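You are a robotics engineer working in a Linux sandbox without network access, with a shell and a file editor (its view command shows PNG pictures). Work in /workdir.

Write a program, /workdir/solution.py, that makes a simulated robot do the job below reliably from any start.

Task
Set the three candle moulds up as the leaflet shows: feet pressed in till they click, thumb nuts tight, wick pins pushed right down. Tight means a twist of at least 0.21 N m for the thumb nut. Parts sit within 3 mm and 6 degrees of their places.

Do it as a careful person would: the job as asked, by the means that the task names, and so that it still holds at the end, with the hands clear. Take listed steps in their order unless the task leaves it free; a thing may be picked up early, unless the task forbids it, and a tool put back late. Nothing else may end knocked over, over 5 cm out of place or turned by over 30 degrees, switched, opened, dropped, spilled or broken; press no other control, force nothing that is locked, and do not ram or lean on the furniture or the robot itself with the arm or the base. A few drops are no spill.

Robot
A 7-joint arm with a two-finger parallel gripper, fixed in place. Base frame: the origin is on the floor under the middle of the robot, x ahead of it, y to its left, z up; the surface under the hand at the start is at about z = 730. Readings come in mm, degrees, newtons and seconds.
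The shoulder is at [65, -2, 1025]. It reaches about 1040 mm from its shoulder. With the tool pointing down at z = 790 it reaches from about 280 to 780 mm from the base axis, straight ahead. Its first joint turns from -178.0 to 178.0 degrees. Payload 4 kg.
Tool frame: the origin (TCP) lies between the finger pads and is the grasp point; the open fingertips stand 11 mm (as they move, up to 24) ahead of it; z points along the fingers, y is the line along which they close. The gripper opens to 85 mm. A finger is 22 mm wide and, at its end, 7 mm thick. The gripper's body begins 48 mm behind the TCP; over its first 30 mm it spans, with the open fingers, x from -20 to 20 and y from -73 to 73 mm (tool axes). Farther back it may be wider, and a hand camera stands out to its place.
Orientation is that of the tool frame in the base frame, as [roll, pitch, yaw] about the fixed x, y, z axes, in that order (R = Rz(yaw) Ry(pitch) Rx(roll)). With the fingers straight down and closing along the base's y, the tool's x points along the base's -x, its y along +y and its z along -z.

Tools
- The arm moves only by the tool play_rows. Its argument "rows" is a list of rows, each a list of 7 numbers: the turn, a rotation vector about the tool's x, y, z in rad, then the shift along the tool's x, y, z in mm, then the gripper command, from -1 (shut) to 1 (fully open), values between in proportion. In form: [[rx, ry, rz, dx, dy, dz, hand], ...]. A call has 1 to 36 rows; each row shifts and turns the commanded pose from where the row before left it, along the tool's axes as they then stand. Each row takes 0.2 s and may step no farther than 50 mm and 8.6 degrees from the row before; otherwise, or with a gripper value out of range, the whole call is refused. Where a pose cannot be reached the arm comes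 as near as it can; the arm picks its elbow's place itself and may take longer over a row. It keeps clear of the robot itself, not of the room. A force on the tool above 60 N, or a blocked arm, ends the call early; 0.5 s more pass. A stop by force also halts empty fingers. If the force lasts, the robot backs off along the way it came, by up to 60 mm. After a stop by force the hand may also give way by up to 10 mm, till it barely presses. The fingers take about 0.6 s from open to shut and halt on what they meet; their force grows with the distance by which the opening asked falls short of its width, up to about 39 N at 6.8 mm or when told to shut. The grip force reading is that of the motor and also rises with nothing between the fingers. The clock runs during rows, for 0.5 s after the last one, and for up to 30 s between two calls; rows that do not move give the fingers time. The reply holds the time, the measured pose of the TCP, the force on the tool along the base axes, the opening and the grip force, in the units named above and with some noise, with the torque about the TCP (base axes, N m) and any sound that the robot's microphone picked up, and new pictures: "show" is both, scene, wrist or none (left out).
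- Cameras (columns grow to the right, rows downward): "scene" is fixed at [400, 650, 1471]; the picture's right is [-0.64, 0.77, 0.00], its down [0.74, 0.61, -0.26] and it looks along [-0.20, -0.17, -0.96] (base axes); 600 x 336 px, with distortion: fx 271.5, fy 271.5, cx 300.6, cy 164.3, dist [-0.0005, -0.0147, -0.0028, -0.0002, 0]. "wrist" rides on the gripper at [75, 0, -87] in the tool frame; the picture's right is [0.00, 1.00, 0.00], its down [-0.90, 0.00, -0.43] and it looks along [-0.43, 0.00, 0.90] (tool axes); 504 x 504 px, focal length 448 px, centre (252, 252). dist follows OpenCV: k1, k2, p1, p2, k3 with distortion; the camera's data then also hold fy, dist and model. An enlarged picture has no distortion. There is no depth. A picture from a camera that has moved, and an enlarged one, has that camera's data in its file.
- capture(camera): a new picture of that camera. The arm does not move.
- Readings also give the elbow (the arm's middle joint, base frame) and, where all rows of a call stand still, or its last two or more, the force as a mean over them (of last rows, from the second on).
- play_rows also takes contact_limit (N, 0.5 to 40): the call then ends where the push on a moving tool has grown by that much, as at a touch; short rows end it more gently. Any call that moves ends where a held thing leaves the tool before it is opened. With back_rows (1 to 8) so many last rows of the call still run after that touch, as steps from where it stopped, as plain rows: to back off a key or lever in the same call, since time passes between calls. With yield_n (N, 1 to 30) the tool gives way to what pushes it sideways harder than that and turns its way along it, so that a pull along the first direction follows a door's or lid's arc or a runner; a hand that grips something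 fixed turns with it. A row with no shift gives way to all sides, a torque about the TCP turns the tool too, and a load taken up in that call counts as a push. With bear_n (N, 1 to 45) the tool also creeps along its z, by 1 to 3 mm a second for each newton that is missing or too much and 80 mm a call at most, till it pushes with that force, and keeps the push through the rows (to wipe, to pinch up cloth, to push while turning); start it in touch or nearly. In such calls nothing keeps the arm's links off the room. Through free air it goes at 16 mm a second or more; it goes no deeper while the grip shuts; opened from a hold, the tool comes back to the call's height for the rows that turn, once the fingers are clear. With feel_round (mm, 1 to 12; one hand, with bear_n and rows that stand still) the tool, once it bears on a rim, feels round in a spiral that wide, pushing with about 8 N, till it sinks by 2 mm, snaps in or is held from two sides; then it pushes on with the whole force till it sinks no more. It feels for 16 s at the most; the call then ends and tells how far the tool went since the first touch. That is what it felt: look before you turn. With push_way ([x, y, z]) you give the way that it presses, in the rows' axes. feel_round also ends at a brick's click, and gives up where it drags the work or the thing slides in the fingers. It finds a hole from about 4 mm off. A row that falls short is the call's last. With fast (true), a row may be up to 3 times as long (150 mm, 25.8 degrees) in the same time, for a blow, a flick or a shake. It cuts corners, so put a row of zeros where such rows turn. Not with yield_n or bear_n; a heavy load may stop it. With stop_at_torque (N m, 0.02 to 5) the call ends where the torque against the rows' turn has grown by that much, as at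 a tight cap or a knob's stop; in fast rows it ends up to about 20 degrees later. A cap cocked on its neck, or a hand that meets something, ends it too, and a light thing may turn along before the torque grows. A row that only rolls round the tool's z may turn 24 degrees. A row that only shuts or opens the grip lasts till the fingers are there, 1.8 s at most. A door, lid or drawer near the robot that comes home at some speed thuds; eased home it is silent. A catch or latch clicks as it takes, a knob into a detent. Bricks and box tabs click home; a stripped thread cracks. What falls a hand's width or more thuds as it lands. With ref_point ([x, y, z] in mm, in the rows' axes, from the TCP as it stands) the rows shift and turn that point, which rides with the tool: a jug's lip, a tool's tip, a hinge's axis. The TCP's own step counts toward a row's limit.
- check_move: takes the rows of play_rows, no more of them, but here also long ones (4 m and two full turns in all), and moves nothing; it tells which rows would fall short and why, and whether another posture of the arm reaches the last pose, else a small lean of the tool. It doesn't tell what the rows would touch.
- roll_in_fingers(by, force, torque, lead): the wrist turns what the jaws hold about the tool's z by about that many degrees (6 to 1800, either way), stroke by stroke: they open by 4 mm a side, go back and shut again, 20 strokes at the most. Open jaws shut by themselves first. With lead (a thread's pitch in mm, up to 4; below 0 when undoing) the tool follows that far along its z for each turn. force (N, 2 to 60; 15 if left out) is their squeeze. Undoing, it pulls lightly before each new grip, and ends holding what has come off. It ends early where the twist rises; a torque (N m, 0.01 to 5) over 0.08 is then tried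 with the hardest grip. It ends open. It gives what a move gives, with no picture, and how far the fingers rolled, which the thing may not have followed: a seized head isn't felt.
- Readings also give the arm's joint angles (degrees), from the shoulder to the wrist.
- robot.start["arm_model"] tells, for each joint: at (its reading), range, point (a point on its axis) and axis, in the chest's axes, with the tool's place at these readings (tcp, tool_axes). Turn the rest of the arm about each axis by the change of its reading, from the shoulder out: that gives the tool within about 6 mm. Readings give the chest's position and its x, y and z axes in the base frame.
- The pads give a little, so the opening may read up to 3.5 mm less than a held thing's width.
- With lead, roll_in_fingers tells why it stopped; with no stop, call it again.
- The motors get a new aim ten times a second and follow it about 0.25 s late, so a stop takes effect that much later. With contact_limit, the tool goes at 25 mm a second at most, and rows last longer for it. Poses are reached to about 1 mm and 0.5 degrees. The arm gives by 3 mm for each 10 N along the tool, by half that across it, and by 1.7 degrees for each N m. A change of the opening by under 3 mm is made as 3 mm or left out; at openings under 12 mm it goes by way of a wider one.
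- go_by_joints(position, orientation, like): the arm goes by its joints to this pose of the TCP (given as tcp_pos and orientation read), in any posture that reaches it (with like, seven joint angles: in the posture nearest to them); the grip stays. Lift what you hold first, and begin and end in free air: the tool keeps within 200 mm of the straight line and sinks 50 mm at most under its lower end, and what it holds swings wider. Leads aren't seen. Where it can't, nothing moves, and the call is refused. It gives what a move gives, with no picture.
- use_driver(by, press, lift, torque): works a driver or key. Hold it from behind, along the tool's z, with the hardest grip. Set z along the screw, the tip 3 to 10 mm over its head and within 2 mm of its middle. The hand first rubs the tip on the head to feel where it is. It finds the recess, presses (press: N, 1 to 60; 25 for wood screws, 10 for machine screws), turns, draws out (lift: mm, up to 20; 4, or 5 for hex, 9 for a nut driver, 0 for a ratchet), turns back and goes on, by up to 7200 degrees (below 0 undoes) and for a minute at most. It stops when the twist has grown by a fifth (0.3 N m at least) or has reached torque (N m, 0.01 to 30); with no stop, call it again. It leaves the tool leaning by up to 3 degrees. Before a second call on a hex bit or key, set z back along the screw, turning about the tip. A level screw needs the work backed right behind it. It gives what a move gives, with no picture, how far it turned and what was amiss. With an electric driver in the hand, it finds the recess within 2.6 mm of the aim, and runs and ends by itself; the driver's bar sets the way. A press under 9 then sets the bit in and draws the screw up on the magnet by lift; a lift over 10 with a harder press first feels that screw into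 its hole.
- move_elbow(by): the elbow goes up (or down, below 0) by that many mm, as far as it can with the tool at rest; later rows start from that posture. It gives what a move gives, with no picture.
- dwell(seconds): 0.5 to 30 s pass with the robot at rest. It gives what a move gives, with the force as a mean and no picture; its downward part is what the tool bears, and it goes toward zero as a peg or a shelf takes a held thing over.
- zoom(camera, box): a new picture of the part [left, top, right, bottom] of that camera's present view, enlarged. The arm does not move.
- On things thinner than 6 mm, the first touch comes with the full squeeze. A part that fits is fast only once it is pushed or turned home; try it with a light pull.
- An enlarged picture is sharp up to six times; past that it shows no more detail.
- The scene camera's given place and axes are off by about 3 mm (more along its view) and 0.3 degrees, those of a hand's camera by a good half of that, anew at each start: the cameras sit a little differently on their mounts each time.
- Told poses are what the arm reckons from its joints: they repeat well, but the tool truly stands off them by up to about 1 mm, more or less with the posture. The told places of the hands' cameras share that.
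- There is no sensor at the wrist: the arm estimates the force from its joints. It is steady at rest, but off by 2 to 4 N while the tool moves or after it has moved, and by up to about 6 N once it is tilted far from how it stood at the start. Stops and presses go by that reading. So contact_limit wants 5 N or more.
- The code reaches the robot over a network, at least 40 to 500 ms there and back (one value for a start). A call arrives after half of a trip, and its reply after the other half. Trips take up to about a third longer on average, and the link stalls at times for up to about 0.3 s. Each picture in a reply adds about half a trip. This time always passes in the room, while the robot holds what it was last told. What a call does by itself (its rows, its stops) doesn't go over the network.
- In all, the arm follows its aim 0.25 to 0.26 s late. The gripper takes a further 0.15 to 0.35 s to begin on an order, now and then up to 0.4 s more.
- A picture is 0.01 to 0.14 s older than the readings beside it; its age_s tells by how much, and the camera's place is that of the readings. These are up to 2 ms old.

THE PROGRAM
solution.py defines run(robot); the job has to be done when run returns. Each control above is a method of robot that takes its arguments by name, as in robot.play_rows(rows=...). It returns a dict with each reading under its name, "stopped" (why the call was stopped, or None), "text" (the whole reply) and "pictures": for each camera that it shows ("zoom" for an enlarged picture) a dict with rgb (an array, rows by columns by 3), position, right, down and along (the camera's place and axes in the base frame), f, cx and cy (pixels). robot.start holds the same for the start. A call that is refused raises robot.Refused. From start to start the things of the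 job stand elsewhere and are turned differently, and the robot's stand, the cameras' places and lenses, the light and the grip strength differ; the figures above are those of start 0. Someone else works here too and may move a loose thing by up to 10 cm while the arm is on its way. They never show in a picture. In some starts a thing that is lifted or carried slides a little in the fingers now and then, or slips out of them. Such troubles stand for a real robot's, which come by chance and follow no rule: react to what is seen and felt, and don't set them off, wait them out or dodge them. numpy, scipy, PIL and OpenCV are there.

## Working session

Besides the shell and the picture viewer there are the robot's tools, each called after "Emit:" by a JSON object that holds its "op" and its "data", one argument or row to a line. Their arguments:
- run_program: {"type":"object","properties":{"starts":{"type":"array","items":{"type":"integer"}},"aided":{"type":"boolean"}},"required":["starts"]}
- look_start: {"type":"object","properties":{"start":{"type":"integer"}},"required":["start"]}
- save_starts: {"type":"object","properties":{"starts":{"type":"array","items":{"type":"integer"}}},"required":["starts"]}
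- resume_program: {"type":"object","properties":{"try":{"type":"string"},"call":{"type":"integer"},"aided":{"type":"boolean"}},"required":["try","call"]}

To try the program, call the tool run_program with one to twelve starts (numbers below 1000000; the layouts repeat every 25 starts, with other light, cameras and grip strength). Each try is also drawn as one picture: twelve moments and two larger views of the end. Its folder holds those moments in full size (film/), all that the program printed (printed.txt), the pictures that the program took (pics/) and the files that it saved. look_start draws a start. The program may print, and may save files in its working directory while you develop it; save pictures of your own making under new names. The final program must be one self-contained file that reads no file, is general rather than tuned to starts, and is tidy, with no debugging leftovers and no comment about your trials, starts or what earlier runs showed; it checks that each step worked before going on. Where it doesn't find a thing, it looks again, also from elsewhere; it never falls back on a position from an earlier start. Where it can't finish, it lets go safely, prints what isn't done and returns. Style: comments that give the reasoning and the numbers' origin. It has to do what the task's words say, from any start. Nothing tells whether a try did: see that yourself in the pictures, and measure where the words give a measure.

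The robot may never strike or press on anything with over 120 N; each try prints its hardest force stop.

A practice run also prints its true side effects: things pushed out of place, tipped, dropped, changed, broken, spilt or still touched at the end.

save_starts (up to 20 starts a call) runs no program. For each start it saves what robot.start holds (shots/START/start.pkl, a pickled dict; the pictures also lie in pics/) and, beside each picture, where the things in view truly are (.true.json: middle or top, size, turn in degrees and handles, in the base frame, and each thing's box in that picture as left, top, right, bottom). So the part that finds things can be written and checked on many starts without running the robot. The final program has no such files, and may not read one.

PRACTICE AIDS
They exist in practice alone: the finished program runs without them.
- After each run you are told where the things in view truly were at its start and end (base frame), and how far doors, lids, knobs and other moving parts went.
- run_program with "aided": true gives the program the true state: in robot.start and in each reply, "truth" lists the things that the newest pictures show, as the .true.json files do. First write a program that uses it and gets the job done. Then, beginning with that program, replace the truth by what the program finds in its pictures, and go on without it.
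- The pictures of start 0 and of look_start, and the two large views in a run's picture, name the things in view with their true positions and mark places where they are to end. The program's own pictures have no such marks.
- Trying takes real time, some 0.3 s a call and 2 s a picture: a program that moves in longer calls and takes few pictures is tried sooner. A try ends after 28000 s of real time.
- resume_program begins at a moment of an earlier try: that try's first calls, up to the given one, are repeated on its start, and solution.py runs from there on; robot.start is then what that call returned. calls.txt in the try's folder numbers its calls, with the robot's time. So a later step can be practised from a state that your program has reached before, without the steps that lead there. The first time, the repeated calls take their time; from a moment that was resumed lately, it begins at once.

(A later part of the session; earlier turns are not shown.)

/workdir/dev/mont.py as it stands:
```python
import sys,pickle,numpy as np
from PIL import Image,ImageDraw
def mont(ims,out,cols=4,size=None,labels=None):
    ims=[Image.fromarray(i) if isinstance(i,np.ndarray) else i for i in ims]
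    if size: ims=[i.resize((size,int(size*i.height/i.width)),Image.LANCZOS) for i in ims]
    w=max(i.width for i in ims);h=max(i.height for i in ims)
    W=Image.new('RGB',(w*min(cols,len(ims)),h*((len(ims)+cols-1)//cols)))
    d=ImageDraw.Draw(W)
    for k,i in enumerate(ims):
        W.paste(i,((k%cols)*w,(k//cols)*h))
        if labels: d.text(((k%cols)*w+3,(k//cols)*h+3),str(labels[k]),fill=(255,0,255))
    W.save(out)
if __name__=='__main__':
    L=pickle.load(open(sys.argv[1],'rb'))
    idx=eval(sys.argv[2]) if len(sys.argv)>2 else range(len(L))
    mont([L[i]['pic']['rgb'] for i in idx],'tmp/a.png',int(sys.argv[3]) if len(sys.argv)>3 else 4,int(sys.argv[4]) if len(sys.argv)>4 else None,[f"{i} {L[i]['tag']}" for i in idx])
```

```bash
cd /workdir && sed -n 330,600p src/f_job.py; cat dev/hooks.py dev/faults.py dev/ld.py
```

```text
        """Lowers the held part into its place, as far as it goes with a light push, and lets go."""
        arm, scene = self.arm, self.scene
        spot = self.hover(scene.places(part), part.entry - part.rest + 32)
        place = inverse(scene.plate) @ shifted(spot, -part.rest * UP)
        # A pin that is held may jam at its foot's hole; let go there, it finds its own way in.
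        enough = 25 if part.kind == "pin" else part.rest + 2
        for _ in range(4):
            for heights in ((24, 18, 13), (10, 7, 4.5, 2)):
                goal = self.sight() @ place @ inverse(self.in_hand)
                arm.glide(shifted(goal, part.entry * UP), heights)
                self.check()
            # The arm gives by 3 mm for each 10 N, so the moves aim well below the place.
            aim = self.lowest(goal) if part.kind == "foot" else -10
            for limit in (6, 14):
                arm.shift((goal[2, 3] + aim - arm.tool[2, 3]) * UP, step=2, contact_limit=limit)
                height = arm.tool[2, 3] - goal[2, 3]
                if not enough < height < part.entry - 1:
                    break
            if height <= enough and arm.width > part.width - 6:
                return self.let_go()
            arm.shift((part.entry + 30 - height) * UP, step=10)
            self.check()
        raise Trouble(f"the {part.name} doesn't go in")

    def lowest(self, goal):
        """How far above goal the hand has to stop, to keep 3 mm from a seat's rim and the posts."""
        room, boxes = Room(self.scene, self.held), hand_boxes(self.arm.width)
        return next((height for height in np.arange(0, self.held.rest, 0.5)
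                     if min(room.gaps(shifted(goal, height * UP), boxes)) >= 3), self.held.rest)

    def inspect(self, part):
        """Measures a part on the plate from where the hand is. Returns its height over its place."""
        scene = self.scene
        scene.mark(part, False)
        view = self.arm.look()
        view.cover = np.r_[view.hand, apply(part.T, part.shape.faces)]
        try:
            self.measure_plate([view])
        finally:
            scene.mark(part, part.fast)
        place = scene.plate @ part.place
        # It may have stayed where it was let go, or have dropped from there.
        guesses = [pose([*place[:2, 3], z], part.T[:3, :3])
                   for z in np.arange(max(part.T[2, 3], place[2, 3]), place[2, 3] - 1.5, -2.5)]
        share, T = refit(part.shape, guesses[0], self.behind_others([view], part), lambda: guesses[1:],
                         1, (1, 1, 3, 2, 2, 0.01 if part.sides == ROUND else 8))
        if share < 0.45 or not scene.accept(part, T):
            raise Trouble(f"the {part.name} doesn't sit in its place")
        return T[2, 3] - place[2, 3]

    def press(self, part, opening, forces):
        """Presses on a part's top with the fingertips, harder each time, till it clicks.

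        Returns how far above its place the part was felt to stand.
        """
        arm, scene = self.arm, self.scene
        above = part.T[2, 3] - (scene.plate @ part.place)[2, 3]
        arm.grip(opening)
        G = pose((part.shape.high[2] + fingertip(opening)) * UP, DOWN)
        spots = [shifted(part.T @ spin, -above * UP) for spin in part.turns]
        spot = Room(scene, part).best_spot(G, max(opening - PLAY, 0), spots, above + 10)[1]
        if spot is None:
            raise Trouble(f"there is no room to press the {part.name}")
        goal = spot @ G
        self.travel(shifted(goal, (above + 22) * UP))
        arm.glide(goal, above + np.array([14, 9, 5]))
        for force in forces:
            arm.shift((goal[2, 3] - 5 - force - arm.tool[2, 3]) * UP, step=2, contact_limit=force)
            if "snap" in arm.sounds:
                break
        height = arm.tool[2, 3] - goal[2, 3]
        part.T = shifted(part.T, (max(height, 0) - above) * UP)
        arm.retreat(50)
        arm.grip(part.width + PLAY)
        return height

    def install(self, part):
        """One try at getting a part from where it lies into its place."""
        for _ in range(6):
            spots = self.take(part)
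            if spots is None:
                break
            self.set_down(spots)
        else:
            raise Trouble(f"the {part.name} doesn't stand up")
        self.put_in(part)
        self.inspect(part)

    def seat(self, part):
        """Presses a foot in till it clicks, or a pin right down, or runs a nut down its thread."""
        arm, scene = self.arm, self.scene
        if part.kind == "foot":
            # It clicks at about 20 N. The fingertips stand on its top ring, 12 mm from its axis.
            for _ in range(3):
                if not part.fast and "snap" not in arm.sounds:
                    self.press(part, 24, (15, 25, 33))
                part.fast = part.fast or "snap" in arm.sounds
                arm.sounds.clear()
                self.inspect(part)
                if part.fast:
                    return
            raise Trouble(f"the {part.name} doesn't click")
        if part.kind == "pin":
            # The pads give by about 1 mm. A pin that isn't felt at all is not in its hole.
            if not any(-2.5 < self.press(part, 0, (force,)) < 1 for force in (12, 25)):
                scene.mark(part, False)
                raise Trouble("the wick pin doesn't go right down")
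            scene.mark(part, True)
        if part.kind == "nut":
            self.run_down(part)

    # The thumb nuts -----------------------------------------------------------------------------

    def over_nut(self, nut):
        """Brings the open hand upright over a nut on its post. Returns the gap under the nut."""
        arm = self.arm
        twist = heading(nut.T[:3, 3] - SHOULDER)
        goal = pose(nut.T[:3, 3] + (NUT_BITE + fingertip(nut.width) + 20) * UP, turn(2, twist) @ DOWN)
        arm.grip(nut.width + PLAY + 6)
        self.travel(goal)
        return self.inspect(nut)

    def turn_nut(self, nut, angle, torque):
        """Turns the nut under the hand on by this angle. Returns whether this twist came first."""
        arm = self.arm
        yaw = heading(arm.tool[:3, 0])
        yaw += (heading(nut.T[:3, 0]) - yaw + 15) % 30 - 15     # facing two of its twelve sides
        bite = nut.gap + NUT_BITE + fingertip(nut.width)
        goal = pose(apply(self.scene.plate @ nut.place, bite * UP), turn(2, yaw) @ DOWN)
        arm.glide(goal, (14, 9, 4, 0))
        self.check()
        nut.fast = True
        angle, reached = arm.screw(angle, torque)
        down = angle / 360 * THREAD_LEAD
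        nut.gap, nut.T = nut.gap - down, nut.T @ pose(-down * UP, turn(2, -angle))
        arm.grip(nut.width + PLAY + 6)
        arm.retreat(20)
        return reached

    def run_down(self, nut):
        """Runs a nut down with a light grip, till it all but touches the bridge.

        Counted turns give the gap to 0.1 mm. A picture is only good to 1 mm, but shows whether the
        nut has followed the fingers.
        """
        for _ in range(8):
            seen = self.over_nut(nut)
            if abs(seen - nut.gap) > 1.6:
                nut.gap = seen - 0.5    # better to stop too soon
            if nut.gap < 0.25:
                return
            angle = min((nut.gap - 0.1) / THREAD_LEAD * 360, 750)   # one call does no more
            if self.turn_nut(nut, angle, 0.08) and nut.gap < 1.6:
                nut.gap = 0.0
                return
        raise Trouble("the thumb nut doesn't run down its thread")

    def tighten(self):
        """Tightens the nuts alternately, a twelfth of a turn at a time, till each was tight twice.

        They have to go down evenly. The bridge is a lever on the outer tubes: a nut that is ahead
        lifts the far end nine times as much, and then tips its tube and foot out of their seat.
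        """
        nuts = self.scene.of_kind("nut")
        for _ in range(30):
            nut = min(nuts, key=lambda nut: (nut.firm, -nut.gap))
            if nut.firm == 2:
                return
            self.over_nut(nut)
            nut.firm += self.turn_nut(nut, 30, TIGHT)
        raise Trouble("a thumb nut doesn't get tight")

    # The whole ----------------------------------------------------------------------------------

    def recover(self, part, trouble):
        """Gets the hand free and empty after a mishap, and finds out where things are now."""
        arm, scene = self.arm, self.scene
        if isinstance(trouble, Cornered):
            with suppress(Trouble):
                self.push_out(part)
        where = None if part.T is None else apply(part.T, part.hold)
        if self.held:
            arm.grip(0)
            if arm.width < part.width - 6:
                self.held, where = None, arm.tool[:3, 3]
        if not self.held:
            arm.grip(max(arm.width, part.width + PLAY))
            if arm.tool[2, 3] < 950:
                arm.retreat(40)
        if isinstance(trouble, PlateMoved):
            self.find_plate([scene.plate[:3, 3]] * 2)
        if self.held and part.kind != "pin":    # a fresh grip may help; a pin is best just kept
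            self.put_aside()
        elif not self.held and not part.placed:
            self.find_again(part, where)
            scene.accept(part, part.T)

    def attend_to(self, part, step):
        """Does a step, and tries again after mishaps. Returns whether it got done."""
        for _ in range(5):
            try:
                step()
                return True
            except (Trouble, self.arm.robot.Refused) as trouble:
                print(f"Trouble: {trouble}.")
                with suppress(Trouble, self.arm.robot.Refused):
                    self.recover(part, trouble)
        return False

    def finish(self, part):
        if self.held:
            self.put_in(part)
            self.inspect(part)
        elif not part.placed:
            if part.T is None:
                self.find_again(part, None)
            self.install(part)
        self.seat(part)

    def work(self):
        """Goes through the leaflet's steps, each only once the one before is complete."""
        scene = self.scene
        try:
            self.take_stock()
        except Trouble as trouble:
            print(f"Trouble: {trouble}.")
            self.take_stock()
        for kind in ("foot", "tube", "bridge", "nut", "pin"):
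            parts = scene.of_kind(kind)
            for part in 2 * parts:      # one that can't be got at may be free once the others are gone
                if not part.done and self.held in (None, part):
                    part.done = self.attend_to(part, partial(self.finish, part))
            if not all(part.done for part in parts):
                return
            if kind == "nut":
                self.tight = self.attend_to(parts[0], self.tighten)
                if not self.tight:
                    return

    def withdraw(self):
        """Sets down what the hand still holds, and raises it well above everything."""
        arm = self.arm
        if self.held:
            self.put_aside()
        if self.held:
            arm.shift((TABLE_Z - arm.tool[2, 3]) * UP, step=5, contact_limit=5)
            self.let_go()
        arm.follow(steps_between(to_course(arm.tool, arm.roll), within_stretch(to_course(
            shifted(arm.tool, max(CLEAR_Z - arm.tool[2, 3], 0) * UP), arm.roll))))


def run(robot):
    job = Job(robot)
    try:
        job.work()
    except (Trouble, robot.Refused) as trouble:
        print(f"Trouble: {trouble}.")
    with suppress(robot.Refused):
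        job.withdraw()
    names = Counter(part.name for part in job.scene.parts if not part.done)
    left = [f"{count} {name}{'s' * (count > 1)} to fit" for name, count in names.items()]
    left += [] if job.tight else ["the thumb nuts to tighten"]
    print(f"Not done. Still left: {', '.join(left)}." if left else "The moulds are set up.")


# ---- dev hooks ----
import pickle, time, traceback
np.set_printoptions(precision=2, suppress=True, linewidth=200)
STD = ('clock','tcp_pos','orientation','wrist_force','moment','gripper_width','grip_force','joint angles','elbow','chest position','chest axes')
def draw(v, items, k=1):
    im = cv2.resize(v.rgb, None, fx=k, fy=k, interpolation=cv2.INTER_CUBIC)
    for sh, T in items:
        for p in outline(sh, T, v)[1]:
            cv2.circle(im, tuple(np.round(((p + .5) * k - .5) * 16).astype(int)), 10, (255, 0, 255), -1, cv2.LINE_AA, 4)
    return im
_n = [0]; _J = [None]; _T0 = time.time()
def show(tag, v, items=()):
    _n[0] += 1
    cv2.imwrite(f'v{_n[0]:03d}_{tag}.jpg', draw(v, items)[..., ::-1]); return f'[v{_n[0]}]'
def ps(T):
    return None if T is None else f"{T[:3,3].round(1)} y{heading(T[:3,0]):.1f} t{angle_between(T[:3,2],UP):.1f}"
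def log(*a):
    r = _J[0].arm.robot
    with open('log.txt', 'a') as f: print(f'{r.n:4d} {r.t:6.0f}', *a, file=f)
class Spy:
    def __init__(s, robot): s.r = robot; s.start = robot.start; s.Refused = robot.Refused; s.n = 0; s.t = 0; s.truth = {}
    def __getattr__(s, name):
        def call(**kw):
            r = getattr(s.r, name)(**kw); s.n += 1; s.t = r.get('clock', s.t)
            extra = [l[:150] for l in r['text'].split('\n') if l.split(':')[0] not in STD and "joints allow" not in l and not l.startswith(("mean force", "picture", "truth")) and l.strip()]
            if 'tcp_pos' in r and (extra or name == 'roll_in_fingers'):
                log('     *', name, {k: (round(v, 2) if isinstance(v, float) else v) for k, v in kw.items() if k != 'rows'}, r['tcp_pos'], 'F', r['wrist_force'], 'w', r['gripper_width'], extra)
            if 'tcp_pos' in r:
                with open('arm.txt', 'a') as f: print(s.n, name, len(kw.get('rows', [])), r['clock'], r['tcp_pos'], r['orientation'], r['wrist_force'], r['moment'], r['gripper_width'], r['joint angles'], r['stopped'], file=f)
            return r
        return call
def _wrap(cls, name, after=None, before=None):
    old = getattr(cls, name)
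    def new(self, *a, **k):
        if before: before(self, *a)
        r = old(self, *a, **k)
        if after: after(self, r, *a)
        return r
    setattr(cls, name, new)
_V = []
def _looked(arm, v, *a):
    _V.append(v); del _V[:-2]
_wrap(Arm, 'look', _looked)
_measure, _find_part, _find_flat = measure, find_part, find_flat
_in = [0]
def measure(part, T, views, scene):
    m, A = _measure(part, T, views, scene)
    if not _in[0]: log('  gate', part.name, round(m, 2), 'moved', (apply(A, part.hold) - apply(T, part.hold)).round(1), 'tilt', round(angle_between(A[:3, 2], UP), 1), show('gate', views[0], [(part.shape, A)]))
    return m, A
def find_part(part, views, scene, spots, guesses):
    _in[0] = 1; t = time.time(); F = _find_part(part, views, scene, spots, guesses); _in[0] = 0
    log('  find', part.name, len(views), [(round(float(m), 2), apply(T, part.shape.middle).round().astype(int).tolist(), round(angle_between(T[:3, 2], UP))) for m, T in F[:1 if F and F[0][0] > SURE else 4]], f'{time.time()-t:.0f}s', [show('near', v, [(part.shape, F[0][1])] if F else []) for v in views] if len(views) < 3 else '')
    return F
def find_flat(shape, views, spots, yaws):
    m, T = _find_flat(shape, views, spots, yaws); log('  flat', round(m, 2), ps(T)); return m, T
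def _dump(j, tag):
    sc = j.scene
    pickle.dump(dict(n=j.arm.robot.n, mount=j.arm.mount, offset=j.arm.offset, opening=j.arm.opening, sounds=j.arm.sounds, plate=sc.plate, board=sc.board, grey=sc.grey, table_tint=sc.table_tint, clutter=sc.clutter.astype(np.float32), parts=[(p.T, p.placed) for p in sc.parts], done=[p.done for p in sc.parts], more=[(p.gap, p.fast) for p in sc.parts], tight=j.tight), open(f'state_{j.arm.robot.n:04d}_{tag}.pkl', 'wb'))
def _saved(j, views):
    pickle.dump([(v.rgb, v.f, v.centre, v.told, v.hand) for v in views], open(f'views_{j.arm.robot.n:04d}.pkl', 'wb'))
_wrap(Job, 'survey', _saved)
_wrap(Job, 'take_stock', lambda j, r: log('stock', 'mount', j.arm.mount[:3, 3], ps(j.scene.plate), len(j.scene.clutter)))
_wrap(Job, 'attend_to', None, lambda j, p, s: (_dump(j, p.kind), log('==', p.name, ps(p.T), f'real {time.time()-_T0:.0f}s')))
_wrap(Job, 'choose', lambda j, r, p: log('  grasp', tuple(map(float, r[0].style)), 'staged' if r[1] else 'direct', 'lean', round(angle_between((p.T @ r[0].T)[:3, 2], -UP))))
_wrap(Job, 'take', lambda j, r, p: log('  took', j.arm.width))
_wrap(Job, 'recover', None, lambda j, p, t: log('!! TROUBLE', repr(t), ' < '.join(f'{f.name}:{f.lineno}' for f in traceback.extract_tb(t.__traceback__)[::-1] if f.name != 'new')))
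_mh = Job.measure_held
def _held(j, views):
    was = j.in_hand
    try: _mh(j, views)
    finally:
        T = j.arm.tool @ j.in_hand; covers = [v.cover for v in views]
        for v in views: v.cover = v.hand
        log('  held', np.round(agreement(j.held.shape, T, views), 2), 'slid', (apply(j.in_hand, j.held.hold) - apply(was, j.held.hold)).round(1), round(turn_between(was, j.in_hand), 1), [show('held', v, [(j.held.shape, T)]) for v in views])
        for v, c in zip(views, covers): v.cover = c
Job.measure_held = _held
_mp = Job.measure_plate
def _plate(j, views):
    was = j.scene.plate
    try: _mp(j, views)
    finally:
        a = agreement(j.scene.assembly, j.scene.plate, views)
        if a[0] < .62 or distance(was, j.scene.plate) > 1.2: log('  plate', np.round(a, 2), 'moved', (j.scene.plate - was)[:3, 3].round(1), show('plate', views[0], [(j.scene.assembly, j.scene.plate)]))
Job.measure_plate = _plate
_ins = Job.inspect
_rf = refit; _R = [None]
def refit(shape, T, views, *a, **k):
    r = _rf(shape, T, views, *a, **k); _R[0] = r; return r
def _inspect(j, p):
    r = None
    try:
        r = _ins(j, p); return r
    finally:
        a, T = _R[0]; log('  inspect', r if r is None else round(r, 2), np.round(a, 2), ps(inverse(j.scene.plate @ p.place) @ T), show('inspect', _V[-1], [(p.shape, T)]))
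_wrap(Job, 'press', lambda j, r, *a: log('  pressed', round(r, 2)))
Job.inspect = _inspect
_wrap(Arm, 'glide', lambda a, r, g, h: h[-1] < 3 and log('  glide miss', (a.tool - g)[:3, 3].round(2), round(turn_between(a.tool, g), 2)))
_init = Job.__init__
def _new(j, robot):
    _J[0] = j; _init(j, Spy(robot))
Job.__init__ = _new
_wrap(Job, 'turn_nut', lambda j, r, n, a, t: log('  turned', j.scene.parts.index(n), 'total', round((THREAD_RUN - n.gap) * 288), t, r))

# ---- dev: drops parts on purpose, to practise the recovery ----
_rng = [None]; _todo = {}
_travel = Job.travel
def _dropping(j, goal):
    part = j.held; a = j.arm
    if part is None: return _travel(j, goal)
    if _rng[0] is None:
        _rng[0] = g = np.random.default_rng(int(abs(j.arm.mount[0, 3]) * 1e6))
        for kind, p in DROPS.items():
            if g.random() < p: ps_ = j.scene.of_kind(kind); _todo[id(ps_[g.integers(len(ps_))])] = 1
    g = _rng[0]
    if _todo.pop(id(part), 0):
        way = Room(j.scene, part).route(a.tool, a.roll, goal, a.width, (j.in_hand, part.box))
        k = 0 if g.random() < 0.3 else int(g.integers(1, max(2, min(len(way) - 2, 14))))
        if k: a.follow(way[:k])
        if part.kind not in ('pin', 'bridge'):
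            a.line(turned(a.tool, turn([*g.normal(size=2), 0], g.uniform(0, 25)), a.tool[:3, 3]))
        log('## DROP', part.name, k, len(way), ps(a.tool @ j.in_hand))
        a.grip(a.width + 12); a.grip(0); j.check()
    return _travel(j, goal)
Job.travel = _dropping
DROPS = dict(foot=.7, tube=.6, bridge=.3, nut=.7, pin=.5)
import sys,pickle,glob,time;sys.path.insert(0,'/workdir/dev')
from mont import mont
src=''.join(open(f).read() for f in sorted(glob.glob('/workdir/src/*.py')))
exec(compile(src,'src','exec'))
np.set_printoptions(precision=2,suppress=True,linewidth=180)
def load(s,run='009'):
    L=pickle.load(open(f'/workdir/runs/{run}_start{s}/log.pkl','rb'));T={}
    for e in L:
        for t in e['truth'] or []: T[(t['name'],tuple(t['centre']))]=t
    return L,list(T.values())
def draw(v,items,k=1):
    im=cv2.resize(v.rgb,None,fx=k,fy=k,interpolation=cv2.INTER_CUBIC)
    for sh,T in items:
        for p in outline(sh,T,v)[1]:
            cv2.circle(im,tuple(np.round(((p+.5)*k-.5)*16).astype(int)),10,(255,0,255),-1,cv2.LINE_AA,4)
    return im
def mk(e):
    v=View(e['pic']); tool=v.told@inverse(CAMERA); v.hand=v.cover=apply(tool,box_faces(hand_boxes(e['w'])[:8])); return v
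def base(s):
    L,T=load(s); t=[t for t in T if t['name']=='mould base plate'][0]
    P=pose([*t['centre'][:2],739],turn(2,t['yaw']))
    vs=[mk(e) for e in L if e['tag'] in('survey','cal')]
    P=fit(PLATE,P,vs,doubt=(8,8,3,.01,.01,5)); m,P=calibrate(vs,P)
    sc=Scene(); sc.plate=P; vs=vs[:8]
    sc.board=fit(BOARD,P@pose([0,-30,-9]),vs,FLAT,WIDE); sc.holder=sc.board@pose([0,134,9])
    g=grid(sc.board@pose(9*UP),BOARD_HALF-10,10)
    sc.grey=np.median(np.concatenate([pick_up(v.tint,v.project(g))[v.sees(g)] for v in vs]),axis=0)
    g=grid(sc.board,BOARD_HALF+30,10); g=g[sc.ground(g,8)==730]
    sc.table_tint=np.median(np.concatenate([pick_up(v.tint,v.project(g))[v.sees(g)] for v in vs]),axis=0)
    return sc,vs,T
def tname(t): return t['name'].replace('mould ','').replace('wick bridge','bridge')
def crops(shape,T,vs,half=60,k=3,about=None):
    out=[]
    for v in vs:
        c=apply(T,shape.middle if about is None else about)
        if not v.sees(c[None])[0]: continue
        im=cv2.resize(v.rgb,None,fx=k,fy=k,interpolation=cv2.INTER_CUBIC)
        _,px,n=outline(shape,T,v); off=edge_offsets(v,px,n,2) if len(px) else []
        for p,o in zip(px,off): cv2.circle(im,tuple(np.round(((p+.5)*k-.5)*16).astype(int)),14,(0,255,0) if abs(o)<1 else (255,0,0),-1,cv2.LINE_AA,4)
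        out.append(cv2.getRectSubPix(im,(2*half*k,2*half*k),tuple(map(float,v.project(c)*k))))
    return out
import json
from PIL import Image
def pics(run,w=85):
    out=[]
    for f in sorted(glob.glob(f'/workdir/runs/{run}/pics/*_wrist.json'))[1:]:
        j=json.load(open(f)); j['rgb']=np.array(Image.open(f[:-5]+'.png').convert('RGB'))
        out.append(mk(dict(pic=j,w=w)))
    return out
def ps(T):
    return None if T is None else f"{T[:3,3].round(1)} y{heading(T[:3,0]):.1f} t{angle_between(T[:3,2],UP):.1f}"
def state(f):
    st=pickle.load(open(glob.glob(f)[0],'rb')); sc=Scene()
    for k in ('plate','board','grey','table_tint','clutter'): setattr(sc,k,st[k])
    sc.holder=sc.board@pose(HOLDER_PLACE)
    for p,(T,pl) in zip(sc.parts,st['parts']): p.T,p.placed=T,pl
    sc.mark(sc.parts[0],sc.parts[0].placed)
    return sc,st
import re
def view_at(run,call,st=None):
    "the wrist view taken at (or last before) this call; .tool is the tool's pose"
    caps=[int(l.split()[0]) for l in open(f'runs/{run}/calls.txt') if 'capture' in l]
    k=max(i for i,c in enumerate(caps) if c<=call); f=sorted(glob.glob(f'runs/{run}/pics/*_wrist.json'),key=lambda f:int(f.split('/')[-1].split('_')[0]))[1:][k]
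    w=[float(re.findall(r'\] ([\d.]+) \[',l)[-1]) for l in open(f'runs/{run}/arm.txt') if int(l.split()[0])<=caps[k]][-1]
    j=json.load(open(f)); j['rgb']=np.array(Image.open(f[:-5]+'.png').convert('RGB'))
    v=mk(dict(pic=j,w=w)); v.tool=v.told@inverse(CAMERA); v.w=w
    if st: v.camera=v.told@st['mount']
    return v
def events(run,word,name=None):
    "(call, line, part name, grasp style) of log lines with this word"
    cur=g=None
    for l in open(f'runs/{run}/log.txt'):
        if '==' in l: cur=re.search(r'== ([a-z -]+)',l)[1].strip()
        if ' grasp ' in l: g=tuple(map(float,re.search(r'\((.*?)\)',l)[1].split(',')))
        if f' {word} ' in l and (name is None or cur and name in cur): yield int(l.split()[0]),l,cur,g
def state_at(run,call):
    return state([f for f in sorted(glob.glob(f'runs/{run}/state_*')) if int(f.split('state_')[1][:4])<=call][-1])
RUNS=lambda pat='02[6-9]*': [d[5:] for d in sorted(glob.glob('runs/'+pat))]
```

```bash
cd /workdir && dev/lg.sh 050_start216 230 | head -120; cat dev/vm.py dev/lg.sh dev/resume.py dev/build.sh
```

```text
 655 0 == thumb nut [551.1 345.1 862.5] y52.7 t0.0 real 0s
 655 0 == wick pin [624.9 288.7 738.6] y-7.1 t85.3 real 0s
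 655 0 !! TROUBLE Cornered(there is no room to take the wick pin) choose:1633 < take:1642 < install:1828 < finish:1965 < attend_to:1950
 670 1405 find wick pin 2 [(0.83, [623, 64, 743], 86)] 0s [v1, v2]
 670 1405 grasp (0.0, -37.5, 2.0, 6.0, 0.0) direct lean 49
 673 1422 gate wick pin 0.43 moved [ 0.1 -0. 0. ] tilt 87.5 v3
 677 1431 find wick pin 2 [(0.83, [623, 64, 742], 85)] 0s [v4, v5]
 677 1431 grasp (0.0, -37.5, 2.0, 6.0, 0.0) direct lean 47
 680 1447 gate wick pin 0.46 moved [ 0.2 -0.1 -0. ] tilt 84.9 v6
 686 1454 took 14.8
 690 1463 held [ 0.74 222. ] slid [ 8. 0.1 10.4] 3.1 [v7, v8]
 695 1465 held [ 0.75 222. ] slid [-0.4 -0. -0.6] 0.2 [v9, v10]
 699 1469 glide miss [-0.04 0.14 1.93] 0.39
 700 1472 * {cl: 6} [551.1, 278.4, 989.1] F [-1.6, 3.2, 0.5] w 14.8 [TOUCH11]
 701 1474 * {cl: 14} [551.6, 277.6, 988.8] F [-1.3, 2.2, 0.4] w 14.8 [TOUCH7]
 704 1475 held [ 0.67 223. ] slid [ 0. 0.1 -0. ] 1.1 [v11, v12]
 709 1478 held [ 0.71 222. ] slid [ 0.2 -0. 0.1] 0.1 [v13, v14]
 713 1481 glide miss [-1. -0.67 2.63] 0.18
 714 1484 * {cl: 6} [550.3, 277.0, 988.7] F [-2.0, 2.6, 0.5] w 14.8 [TOUCH12]
 715 1486 * {cl: 14} [549.7, 278.4, 987.8] F [-3.1, 2.0, 0.2] w 14.8 [TOUCH8]
 718 1488 held [ 0.7 227. ] slid [ 5.2 -0.2 7.3] 1.1 [v15, v16]
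 723 1490 held [ 0.68 227. ] slid [ 0.1 0.1 -0.1] 0.1 [v17, v18]
 727 1494 glide miss [ 0.45 -0.03 1.35] 0.29
 728 1498 * {cl: 6} [550.7, 278.4, 987.7] F [-3.2, 2.9, -0.6] w 14.8 [TOUCH17]
 729 1500 * {cl: 14} [551.5, 278.0, 987.2] F [-2.3, 2.6, 0.0] w 14.8 [TOUCH7]
 732 1502 held [ 0.67 231. ] slid [-0.1 0. -0.2] 1.8 [v19, v20]
 737 1504 held [ 0.71 231. ] slid [-0. 0.2 -0.1] 0.2 [v21, v22]
 741 1508 glide miss [-0.29 -0.23 1.91] 0.32
 742 1511 * {cl: 6} [549.5, 277.2, 987.1] F [-2.3, 2.5, -0.4] w 14.8 [TOUCH16]
 743 1514 * {cl: 14} [550.5, 279.6, 985.9] F [-3.4, 2.8, -1.0] w 14.8 [TOUCH7]
 744 1515 !! TROUBLE Trouble(the wick pin doesnt go in) put_in:1771 < install:1834 < finish:1965 < attend_to:1950
 748 1518 held [ 0.74 237. ] slid [2.6 0.4 3.6] 1.7 [v23, v24]
 753 1521 held [ 0.76 237. ] slid [-0.8 -0.1 -1.1] 0.5 [v25, v26]
 757 1524 glide miss [ 0.55 -0.87 1.74] 0.28
 758 1529 * {cl: 6} [556.7, 277.1, 985.7] F [-1.5, 1.6, 0.8] w 14.8 [TOUCH18]
 759 1531 * {cl: 14} [556.0, 277.4, 984.8] F [-1.3, 1.4, -0.3] w 14.8 [TOUCH8]
 762 1532 held [ 0.75 242. ] slid [2.4 0.1 2.9] 1.6 [v27, v28]
 767 1535 held [ 0.75 242. ] slid [-0.3 0. -0.4] 0.2 [v29, v30]
 771 1538 glide miss [-0.01 0.32 1.99] 0.13
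 772 1543 * {cl: 6} [557.1, 275.3, 984.3] F [-2.7, 1.7, 0.0] w 14.8 [TOUCH21]
 773 1545 * {cl: 14} [557.3, 277.1, 983.1] F [-2.4, 0.5, 0.5] w 14.8 [TOUCH7]
 776 1547 held [ 0.75 247. ] slid [ 1.3 -0. 1.5] 2.4 [v31, v32]
 781 1550 held [ 0.63 247. ] slid [ 0.2 -0.4 0.2] 1.1 [v33, v34]
 785 1553 glide miss [-0.41 0.38 1.77] 0.23
 786 1558 * {cl: 6} [559.2, 275.8, 983.8] F [-3.7, 2.4, 0.1] w 14.8 [TOUCH22]
 787 1560 * {cl: 14} [558.7, 279.6, 982.1] F [-3.1, 2.1, -0.5] w 14.8 [TOUCH7]
 790 1562 held [ 0.62 243. ] slid [-1.4 0.6 -1.6] 0.7 [v35, v36]
 795 1565 held [ 0.68 239. ] slid [-4.4 -0.7 -5.1] 1.9 [v37, v38]
 799 1568 glide miss [0.09 0.83 2.48] 0.27
 801 1581 * {cl: 6} [558.5, 273.3, 907.9] F [1.3, 3.7, 0.1] w 15.1 [TOUCH21]
 804 1583 plate [ 0.66 528. ] moved [-0.5 2.5 -0.5] v39
 804 1583 inspect None 0.11 [-0.1 -0. 0.8] y22.8 t0.3 v40
 804 1583 !! TROUBLE Trouble(the wick pin doesnt sit in its place) inspect:1796 < _inspect:2105 < finish:1961 < attend_to:1950
 809 1593 find wick pin 2 [(0.35, [552, 214, 942], 0), (0.34, [645, 194, 763], 100), (0.34, [583, 286, 813], 179), (0.33, [536, 208, 870], 92)] 8s [v41, v42]
 825 1624 find wick pin 8 [(0.52, [594, 211, 813], 175), (0.47, [616, 656, 791], 0), (0.45, [617, 668, 790], 180), (0.42, [593, 210, 806], 175)] 17s 
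 829 1645 find wick pin 2 [(0.44, [618, 655, 755], 110), (0.42, [619, 665, 753], 108), (0.36, [615, 657, 769], 45), (0.35, [612, 678, 772], 48)] 7s [v43, v44]
 833 1657 find wick pin 2 [(0.35, [682, 670, 776], 38), (0.33, [617, 686, 785], 23), (0.32, [623, 663, 739], 92), (0.31, [621, 637, 737], 90)] 7s [v45, v46]
 837 1671 find wick pin 2 [(0.41, [803, 202, 788], 7), (0.4, [790, 89, 741], 95), (0.4, [790, 89, 741], 95), (0.38, [781, 91, 739], 92)] 6s [v47, v48]
 841 1682 find wick pin 2 [(0.5, [569, 244, 833], 168), (0.5, [569, 244, 833], 168), (0.5, [569, 244, 833], 168), (0.44, [528, 233, 907], 0)] 6s [v49, v50]
 845 1694 find wick pin 2 [(0.42, [576, 272, 827], 0), (0.35, [538, 237, 923], 0), (0.34, [576, 267, 816], 180), (0.33, [536, 267, 857], 89)] 6s [v51, v52]
 849 1705 find wick pin 2 [(0.42, [616, 650, 768], 52), (0.42, [616, 650, 768], 52), (0.36, [615, 566, 795], 175), (0.35, [619, 644, 741], 94)] 6s [v53, v54]
 849 1705 !! TROUBLE Cornered(there is no room to take the wick pin) choose:1633 < take:1642 < install:1828 < finish:1965 < attend_to:1950
 861 1754 * {} [571.6, 211.3, 1025.4] F [-1.5, 1.3, -0.8] w 24.8 [out of reach, approached as far as the arm can: row 5 (row 5: joint 6 at its end (1 is at the shoulder); short by 17.0 mm and 0.0 degrees)]
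 862 1755 * {} [571.1, 210.4, 1031.0] F [-2.0, 1.0, -1.1] w 24.8 [out of reach, approached as far as the arm can: row 1 (row 1: joint 6 at its end (1 is at the shoulder); short by 9.0 mm and 1.0 degrees)]
 878 1780 find wick pin 2 [(0.41, [574, 272, 838], 4), (0.41, [640, 196, 780], 104), (0.39, [640, 245, 781], 88), (0.39, [643, 198, 769], 109)] 8s [v55, v56]
 894 1810 find wick pin 8 [(0.45, [676, -207, 772], 46), (0.45, [528, 270, 827], 0), (0.44, [719, -187, 788], 179), (0.43, [615, 659, 791], 1)] 14s 
 898 1832 find wick pin 2 [(0.38, [746, -222, 788], 173), (0.38, [746, -222, 788], 173), (0.38, [737, -263, 764], 55), (0.38, [672, -198, 734], 86)] 6s [v57, v58]
 902 1844 find wick pin 2 [(0.39, [562, 253, 923], 0), (0.34, [537, 306, 868], 90), (0.31, [532, 271, 887], 45), (0.31, [540, 269, 857], 98)] 6s [v59, v60]
 906 1858 find wick pin 2 [(0.4, [671, -198, 734], 86), (0.4, [671, -198, 734], 86), (0.4, [671, -198, 734], 86), (0.4, [671, -198, 734], 86)] 6s [v61, v62]
 910 1872 find wick pin 2 [(0.35, [617, 661, 736], 89), (0.35, [617, 661, 736], 89), (0.35, [617, 661, 736], 89), (0.35, [617, 661, 736], 89)] 6s [v63, v64]
 914 1883 find wick pin 2 [(0.37, [624, 633, 740], 93), (0.37, [624, 633, 740], 93), (0.37, [624, 633, 740], 93), (0.37, [624, 633, 740], 93)] 6s [v65, v66]
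 918 1896 find wick pin 2 [(0.4, [669, 268, 796], 172), (0.4, [669, 268, 796], 172), (0.39, [647, 221, 748], 92), (0.39, [640, 225, 760], 105)] 7s [v67, v68]
 934 1926 find wick pin 8 [(0.51, [616, 652, 791], 0), (0.48, [617, 660, 790], 180), (0.45, [616, 635, 773], 46), (0.4, [615, 636, 791], 0)] 16s 
 938 1946 find wick pin 2 [(0.35, [618, 655, 744], 97), (0.35, [618, 655, 744], 97), (0.35, [618, 656, 735], 88), (0.34, [622, 657, 791], 8)] 6s [v69, v70]
 942 1957 find wick pin 2 [(0.45, [619, 665, 754], 109), (0.32, [672, 684, 773], 44), (0.31, [616, 679, 785], 22), (0.31, [616, 679, 785], 22)] 5s [v71, v72]
 946 1968 find wick pin 2 [(0.36, [668, 564, 765], 52), (0.36, [668, 564, 765], 52), (0.36, [668, 564, 765], 52), (0.36, [668, 564, 765], 52)] 6s [v73, v74]
 950 1980 find wick pin 2 [(0.38, [812, 393, 772], 46), (0.35, [795, 312, 740], 93), (0.35, [795, 312, 740], 93), (0.35, [795, 312, 740], 93)] 5s [v75, v76]
 954 1990 find wick pin 2 [(0.4, [621, 628, 736], 88), (0.38, [620, 643, 736], 88), (0.38, [620, 643, 736], 88), (0.36, [659, 566, 773], 45)] 7s [v77, v78]
 958 2003 find wick pin 2 [(0.42, [812, 394, 772], 47), (0.38, [811, 390, 773], 47), (0.38, [811, 390, 773], 47), (0.36, [817, 413, 772], 45)] 5s [v79, v80]
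 958 2003 !! TROUBLE Trouble(the wick pin is not to be seen) find_again:1577 < finish:1964 < attend_to:1950
 975 2031 find wick pin 8 [(0.46, [615, 660, 790], 1), (0.45, [531, 270, 816], 0), (0.39, [593, 245, 781], 44), (0.39, [318, -205, 794], 166)] 13s 
 979 2049 find wick pin 2 [(0.37, [614, 653, 772], 48), (0.33, [617, 661, 738], 91), (0.33, [618, 660, 743], 96), (0.33, [613, 687, 771], 43)] 7s [v81, v82]
 983 2063 find wick pin 2 [(0.41, [560, 246, 923], 0), (0.39, [541, 256, 838], 104), (0.35, [531, 272, 883], 46), (0.35, [531, 272, 883], 46)] 5s [v83, v84]
 987 2074 find wick pin 2 [(0.45, [640, 223, 772], 110), (0.42, [639, 245, 781], 93), (0.42, [639, 245, 781], 93), (0.42, [639, 245, 781], 93)] 6s [v85, v86]
 991 2088 find wick pin 2 [(0.43, [304, -229, 788], 16), (0.41, [305, -267, 773], 45), (0.41, [305, -267, 773], 45), (0.41, [305, -267, 773], 45)] 5s [v87, v88]
 995 2099 find wick pin 2 [(0.43, [587, 123, 753], 92), (0.42, [540, 161, 923], 0), (0.37, [576, 131, 810], 157), (0.37, [531, 80, 796], 22)] 6s [v89, v90]
 999 2111 find wick pin 2 [(0.45, [618, 643, 753], 109), (0.38, [615, 656, 771], 45), (0.36, [614, 647, 772], 45), (0.35, [618, 658, 741], 94)] 5s [v91, v92]
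 999 2111 == wick pin None real 642s
1015 2139 find wick pin 8 [(0.46, [523, 320, 827], 1), (0.45, [617, 665, 788], 178), (0.45, [616, 655, 791], 0), (0.41, [725, -222, 790], 0)] 12s 
1019 2157 find wick pin 2 [(0.37, [533, 360, 800], 19), (0.37, [533, 360, 800], 19), (0.35, [536, 242, 867], 112), (0.35, [529, 282, 895], 11)] 5s [v93, v94]
1023 2167 find wick pin 2 [(0.39, [614, 655, 772], 45), (0.38, [620, 683, 788], 177), (0.38, [620, 683, 788], 177), (0.38, [620, 683, 788], 177)] 6s [v95, v96]
1027 2178 find wick pin 2 [(0.46, [618, 650, 753], 108), (0.46, [618, 650, 753], 108), (0.43, [618, 668, 759], 115), (0.43, [618, 668, 759], 115)] 6s [v97, v98]
1031 2193 find wick pin 2 [(0.38, [726, -216, 790], 179), (0.38, [726, -216, 790], 179), (0.38, [726, -216, 790], 179), (0.37, [691, -259, 790], 0)] 5s [v99, v100]
1035 2206 find wick pin 2 [(0.38, [649, 561, 784], 24), (0.38, [649, 561, 784], 24), (0.38, [648, 560, 784], 26), (0.36, [620, 628, 738], 91)] 6s [v101, v102]
1039 2220 find wick pin 2 [(0.38, [738, -266, 773], 49), (0.38, [738, -266, 773], 49), (0.36, [758, -213, 791], 1), (0.35, [727, -216, 791], 180)] 6s [v103, v104]
1039 2220 !! TROUBLE Cornered(there is no room to take the wick pin) choose:1633 < take:1642 < install:1828 < finish:1965 < attend_to:1950
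1044 2239 find wick pin 2 [(0.42, [618, 649, 754], 109), (0.41, [681, 567, 743], 97), (0.41, [681, 567, 743], 97), (0.41, [681, 567, 743], 97)] 6s [v105, v106]
1060 2268 find wick pin 8 [(0.47, [739, -197, 790], 0), (0.41, [617, 631, 791], 0), (0.4, [637, 236, 821], 48), (0.38, [642, 158, 797], 176)] 11s 
1064 2288 find wick pin 2 [(0.41, [732, -224, 788], 175), (0.38, [740, -260, 772], 45), (0.36, [672, -198, 739], 92), (0.34, [711, -192, 738], 90)] 5s [v107, v108]
1068 2301 find wick pin 2 [(0.38, [621, 629, 737], 90), (0.37, [614, 651, 772], 45), (0.37, [614, 651, 772], 45), (0.37, [614, 651, 772], 45)] 6s [v109, v110]
1072 2313 find wick pin 2 [(0.39, [667, 238, 807], 170), (0.39, [667, 238, 807], 170), (0.39, [667, 238, 807], 170), (0.35, [644, 255, 752], 96)] 7s [v111, v112]
1076 2326 find wick pin 2 [(0.4, [643, 247, 765], 111), (0.4, [643, 247, 765], 111), (0.38, [635, 173, 806], 18), (0.38, [667, 165, 797], 17)] 7s [v113, v114]
1080 2338 find wick pin 2 [(0.32, [536, 307, 869], 92), (0.32, [536, 307, 869], 92), (0.32, [536, 307, 869], 92), (0.32, [560, 244, 923], 0)] 6s [v115, v116]
1084 2349 find wick pin 2 [(0.35, [564, 247, 923], 1), (0.32, [536, 258, 869], 88), (0.31, [536, 248, 868], 92), (0.31, [587, 219, 784], 40)] 6s [v117, v118]
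1100 2377 find wick pin 8 [(0.53, [621, 667, 790], 179), (0.48, [589, 110, 813], 174), (0.48, [523, 207, 816], 0), (0.45, [616, 650, 791], 0)] 13s 
"""vm.py cols size run:n,n run:n ... -> tmp/a.png"""
import sys,glob;sys.path.insert(0,'/workdir/dev')
from mont import *
fs=[]
for a in sys.argv[3:]:
    r,ns=a.split(':'); t,s=r.split('_')
    fs+=[glob.glob(f'/workdir/runs/{int(t):03d}_start{s}/v{int(n):03d}_*.jpg')[0] for n in ns.split(',')]
mont([Image.open(f) for f in fs],'/workdir/tmp/a.png',int(sys.argv[1]),int(sys.argv[2]),[f.split('/')[-2][4:]+' '+f.split('/')[-1][:-4] for f in fs])
#!/bin/bash
# compact log
sed -e 's/; the commanded pose[^]]*//' -e 's/stopped in row \([0-9]*\): the force on the tool changed by as much as was asked/TOUCH\1/' -e "s/play_rows //; s/'contact_limit'/cl/; s/roll_in_fingers/roll/; s/'lead': 1.25, //" -e "s/['\"]//g; s/  */ /g; s/\[v\([0-9]*\)\]/v\1/g" runs/$1/log.txt | cut -c1-${2:-200}
"""python dev/resume.py runs/NNN_startS/state_CCCC_kind.pkl [extra.py] -> dev build that resumes from that state"""
import sys,base64,zlib,subprocess,glob
b=base64.b64encode(zlib.compress(open(glob.glob(sys.argv[1])[0],'rb').read())).decode()
open('/workdir/tmp/resume_snip.py','w').write(f'''
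import base64, zlib
def _resume(j):
    st = pickle.loads(zlib.decompress(base64.b64decode("{b}"))); sc = j.scene; a = j.arm
    for k in ('plate','board','grey','table_tint','clutter'): setattr(sc, k, st[k])
    sc.holder = sc.board @ pose(HOLDER_PLACE)
    for p, (T, pl), d in zip(sc.parts, st['parts'], st['done']): p.T, p.placed, p.done = T, pl, d
    sc.mark(sc.parts[0], sc.parts[0].placed); j.tight = st['tight']
    for p, (g, f) in zip(sc.parts, st['more']): p.gap, p.fast, p.firm = g, f, 2 * st['tight']
    a.mount, a.offset, a.opening = st['mount'], st['offset'], st['opening']; a.tool = a.told @ a.offset; a.stopped = None
    a.robot.n = st['n']
Job.take_stock = _resume
''')
subprocess.run(['/workdir/dev/build.sh','dev/hooks.py','tmp/resume_snip.py']+sys.argv[2:])
#!/bin/bash
# dev/build.sh [extra files]  -> solution.py
cd /workdir; cat src/*.py "$@" > solution.py; python -c "compile(open('solution.py').read(),'s','exec')"
```

```bash
cd /workdir && python dev/vm.py 4 480 50_216:3,6,7,8,13,14,15,16,23,24,35,36
```

```text
(no output)
```

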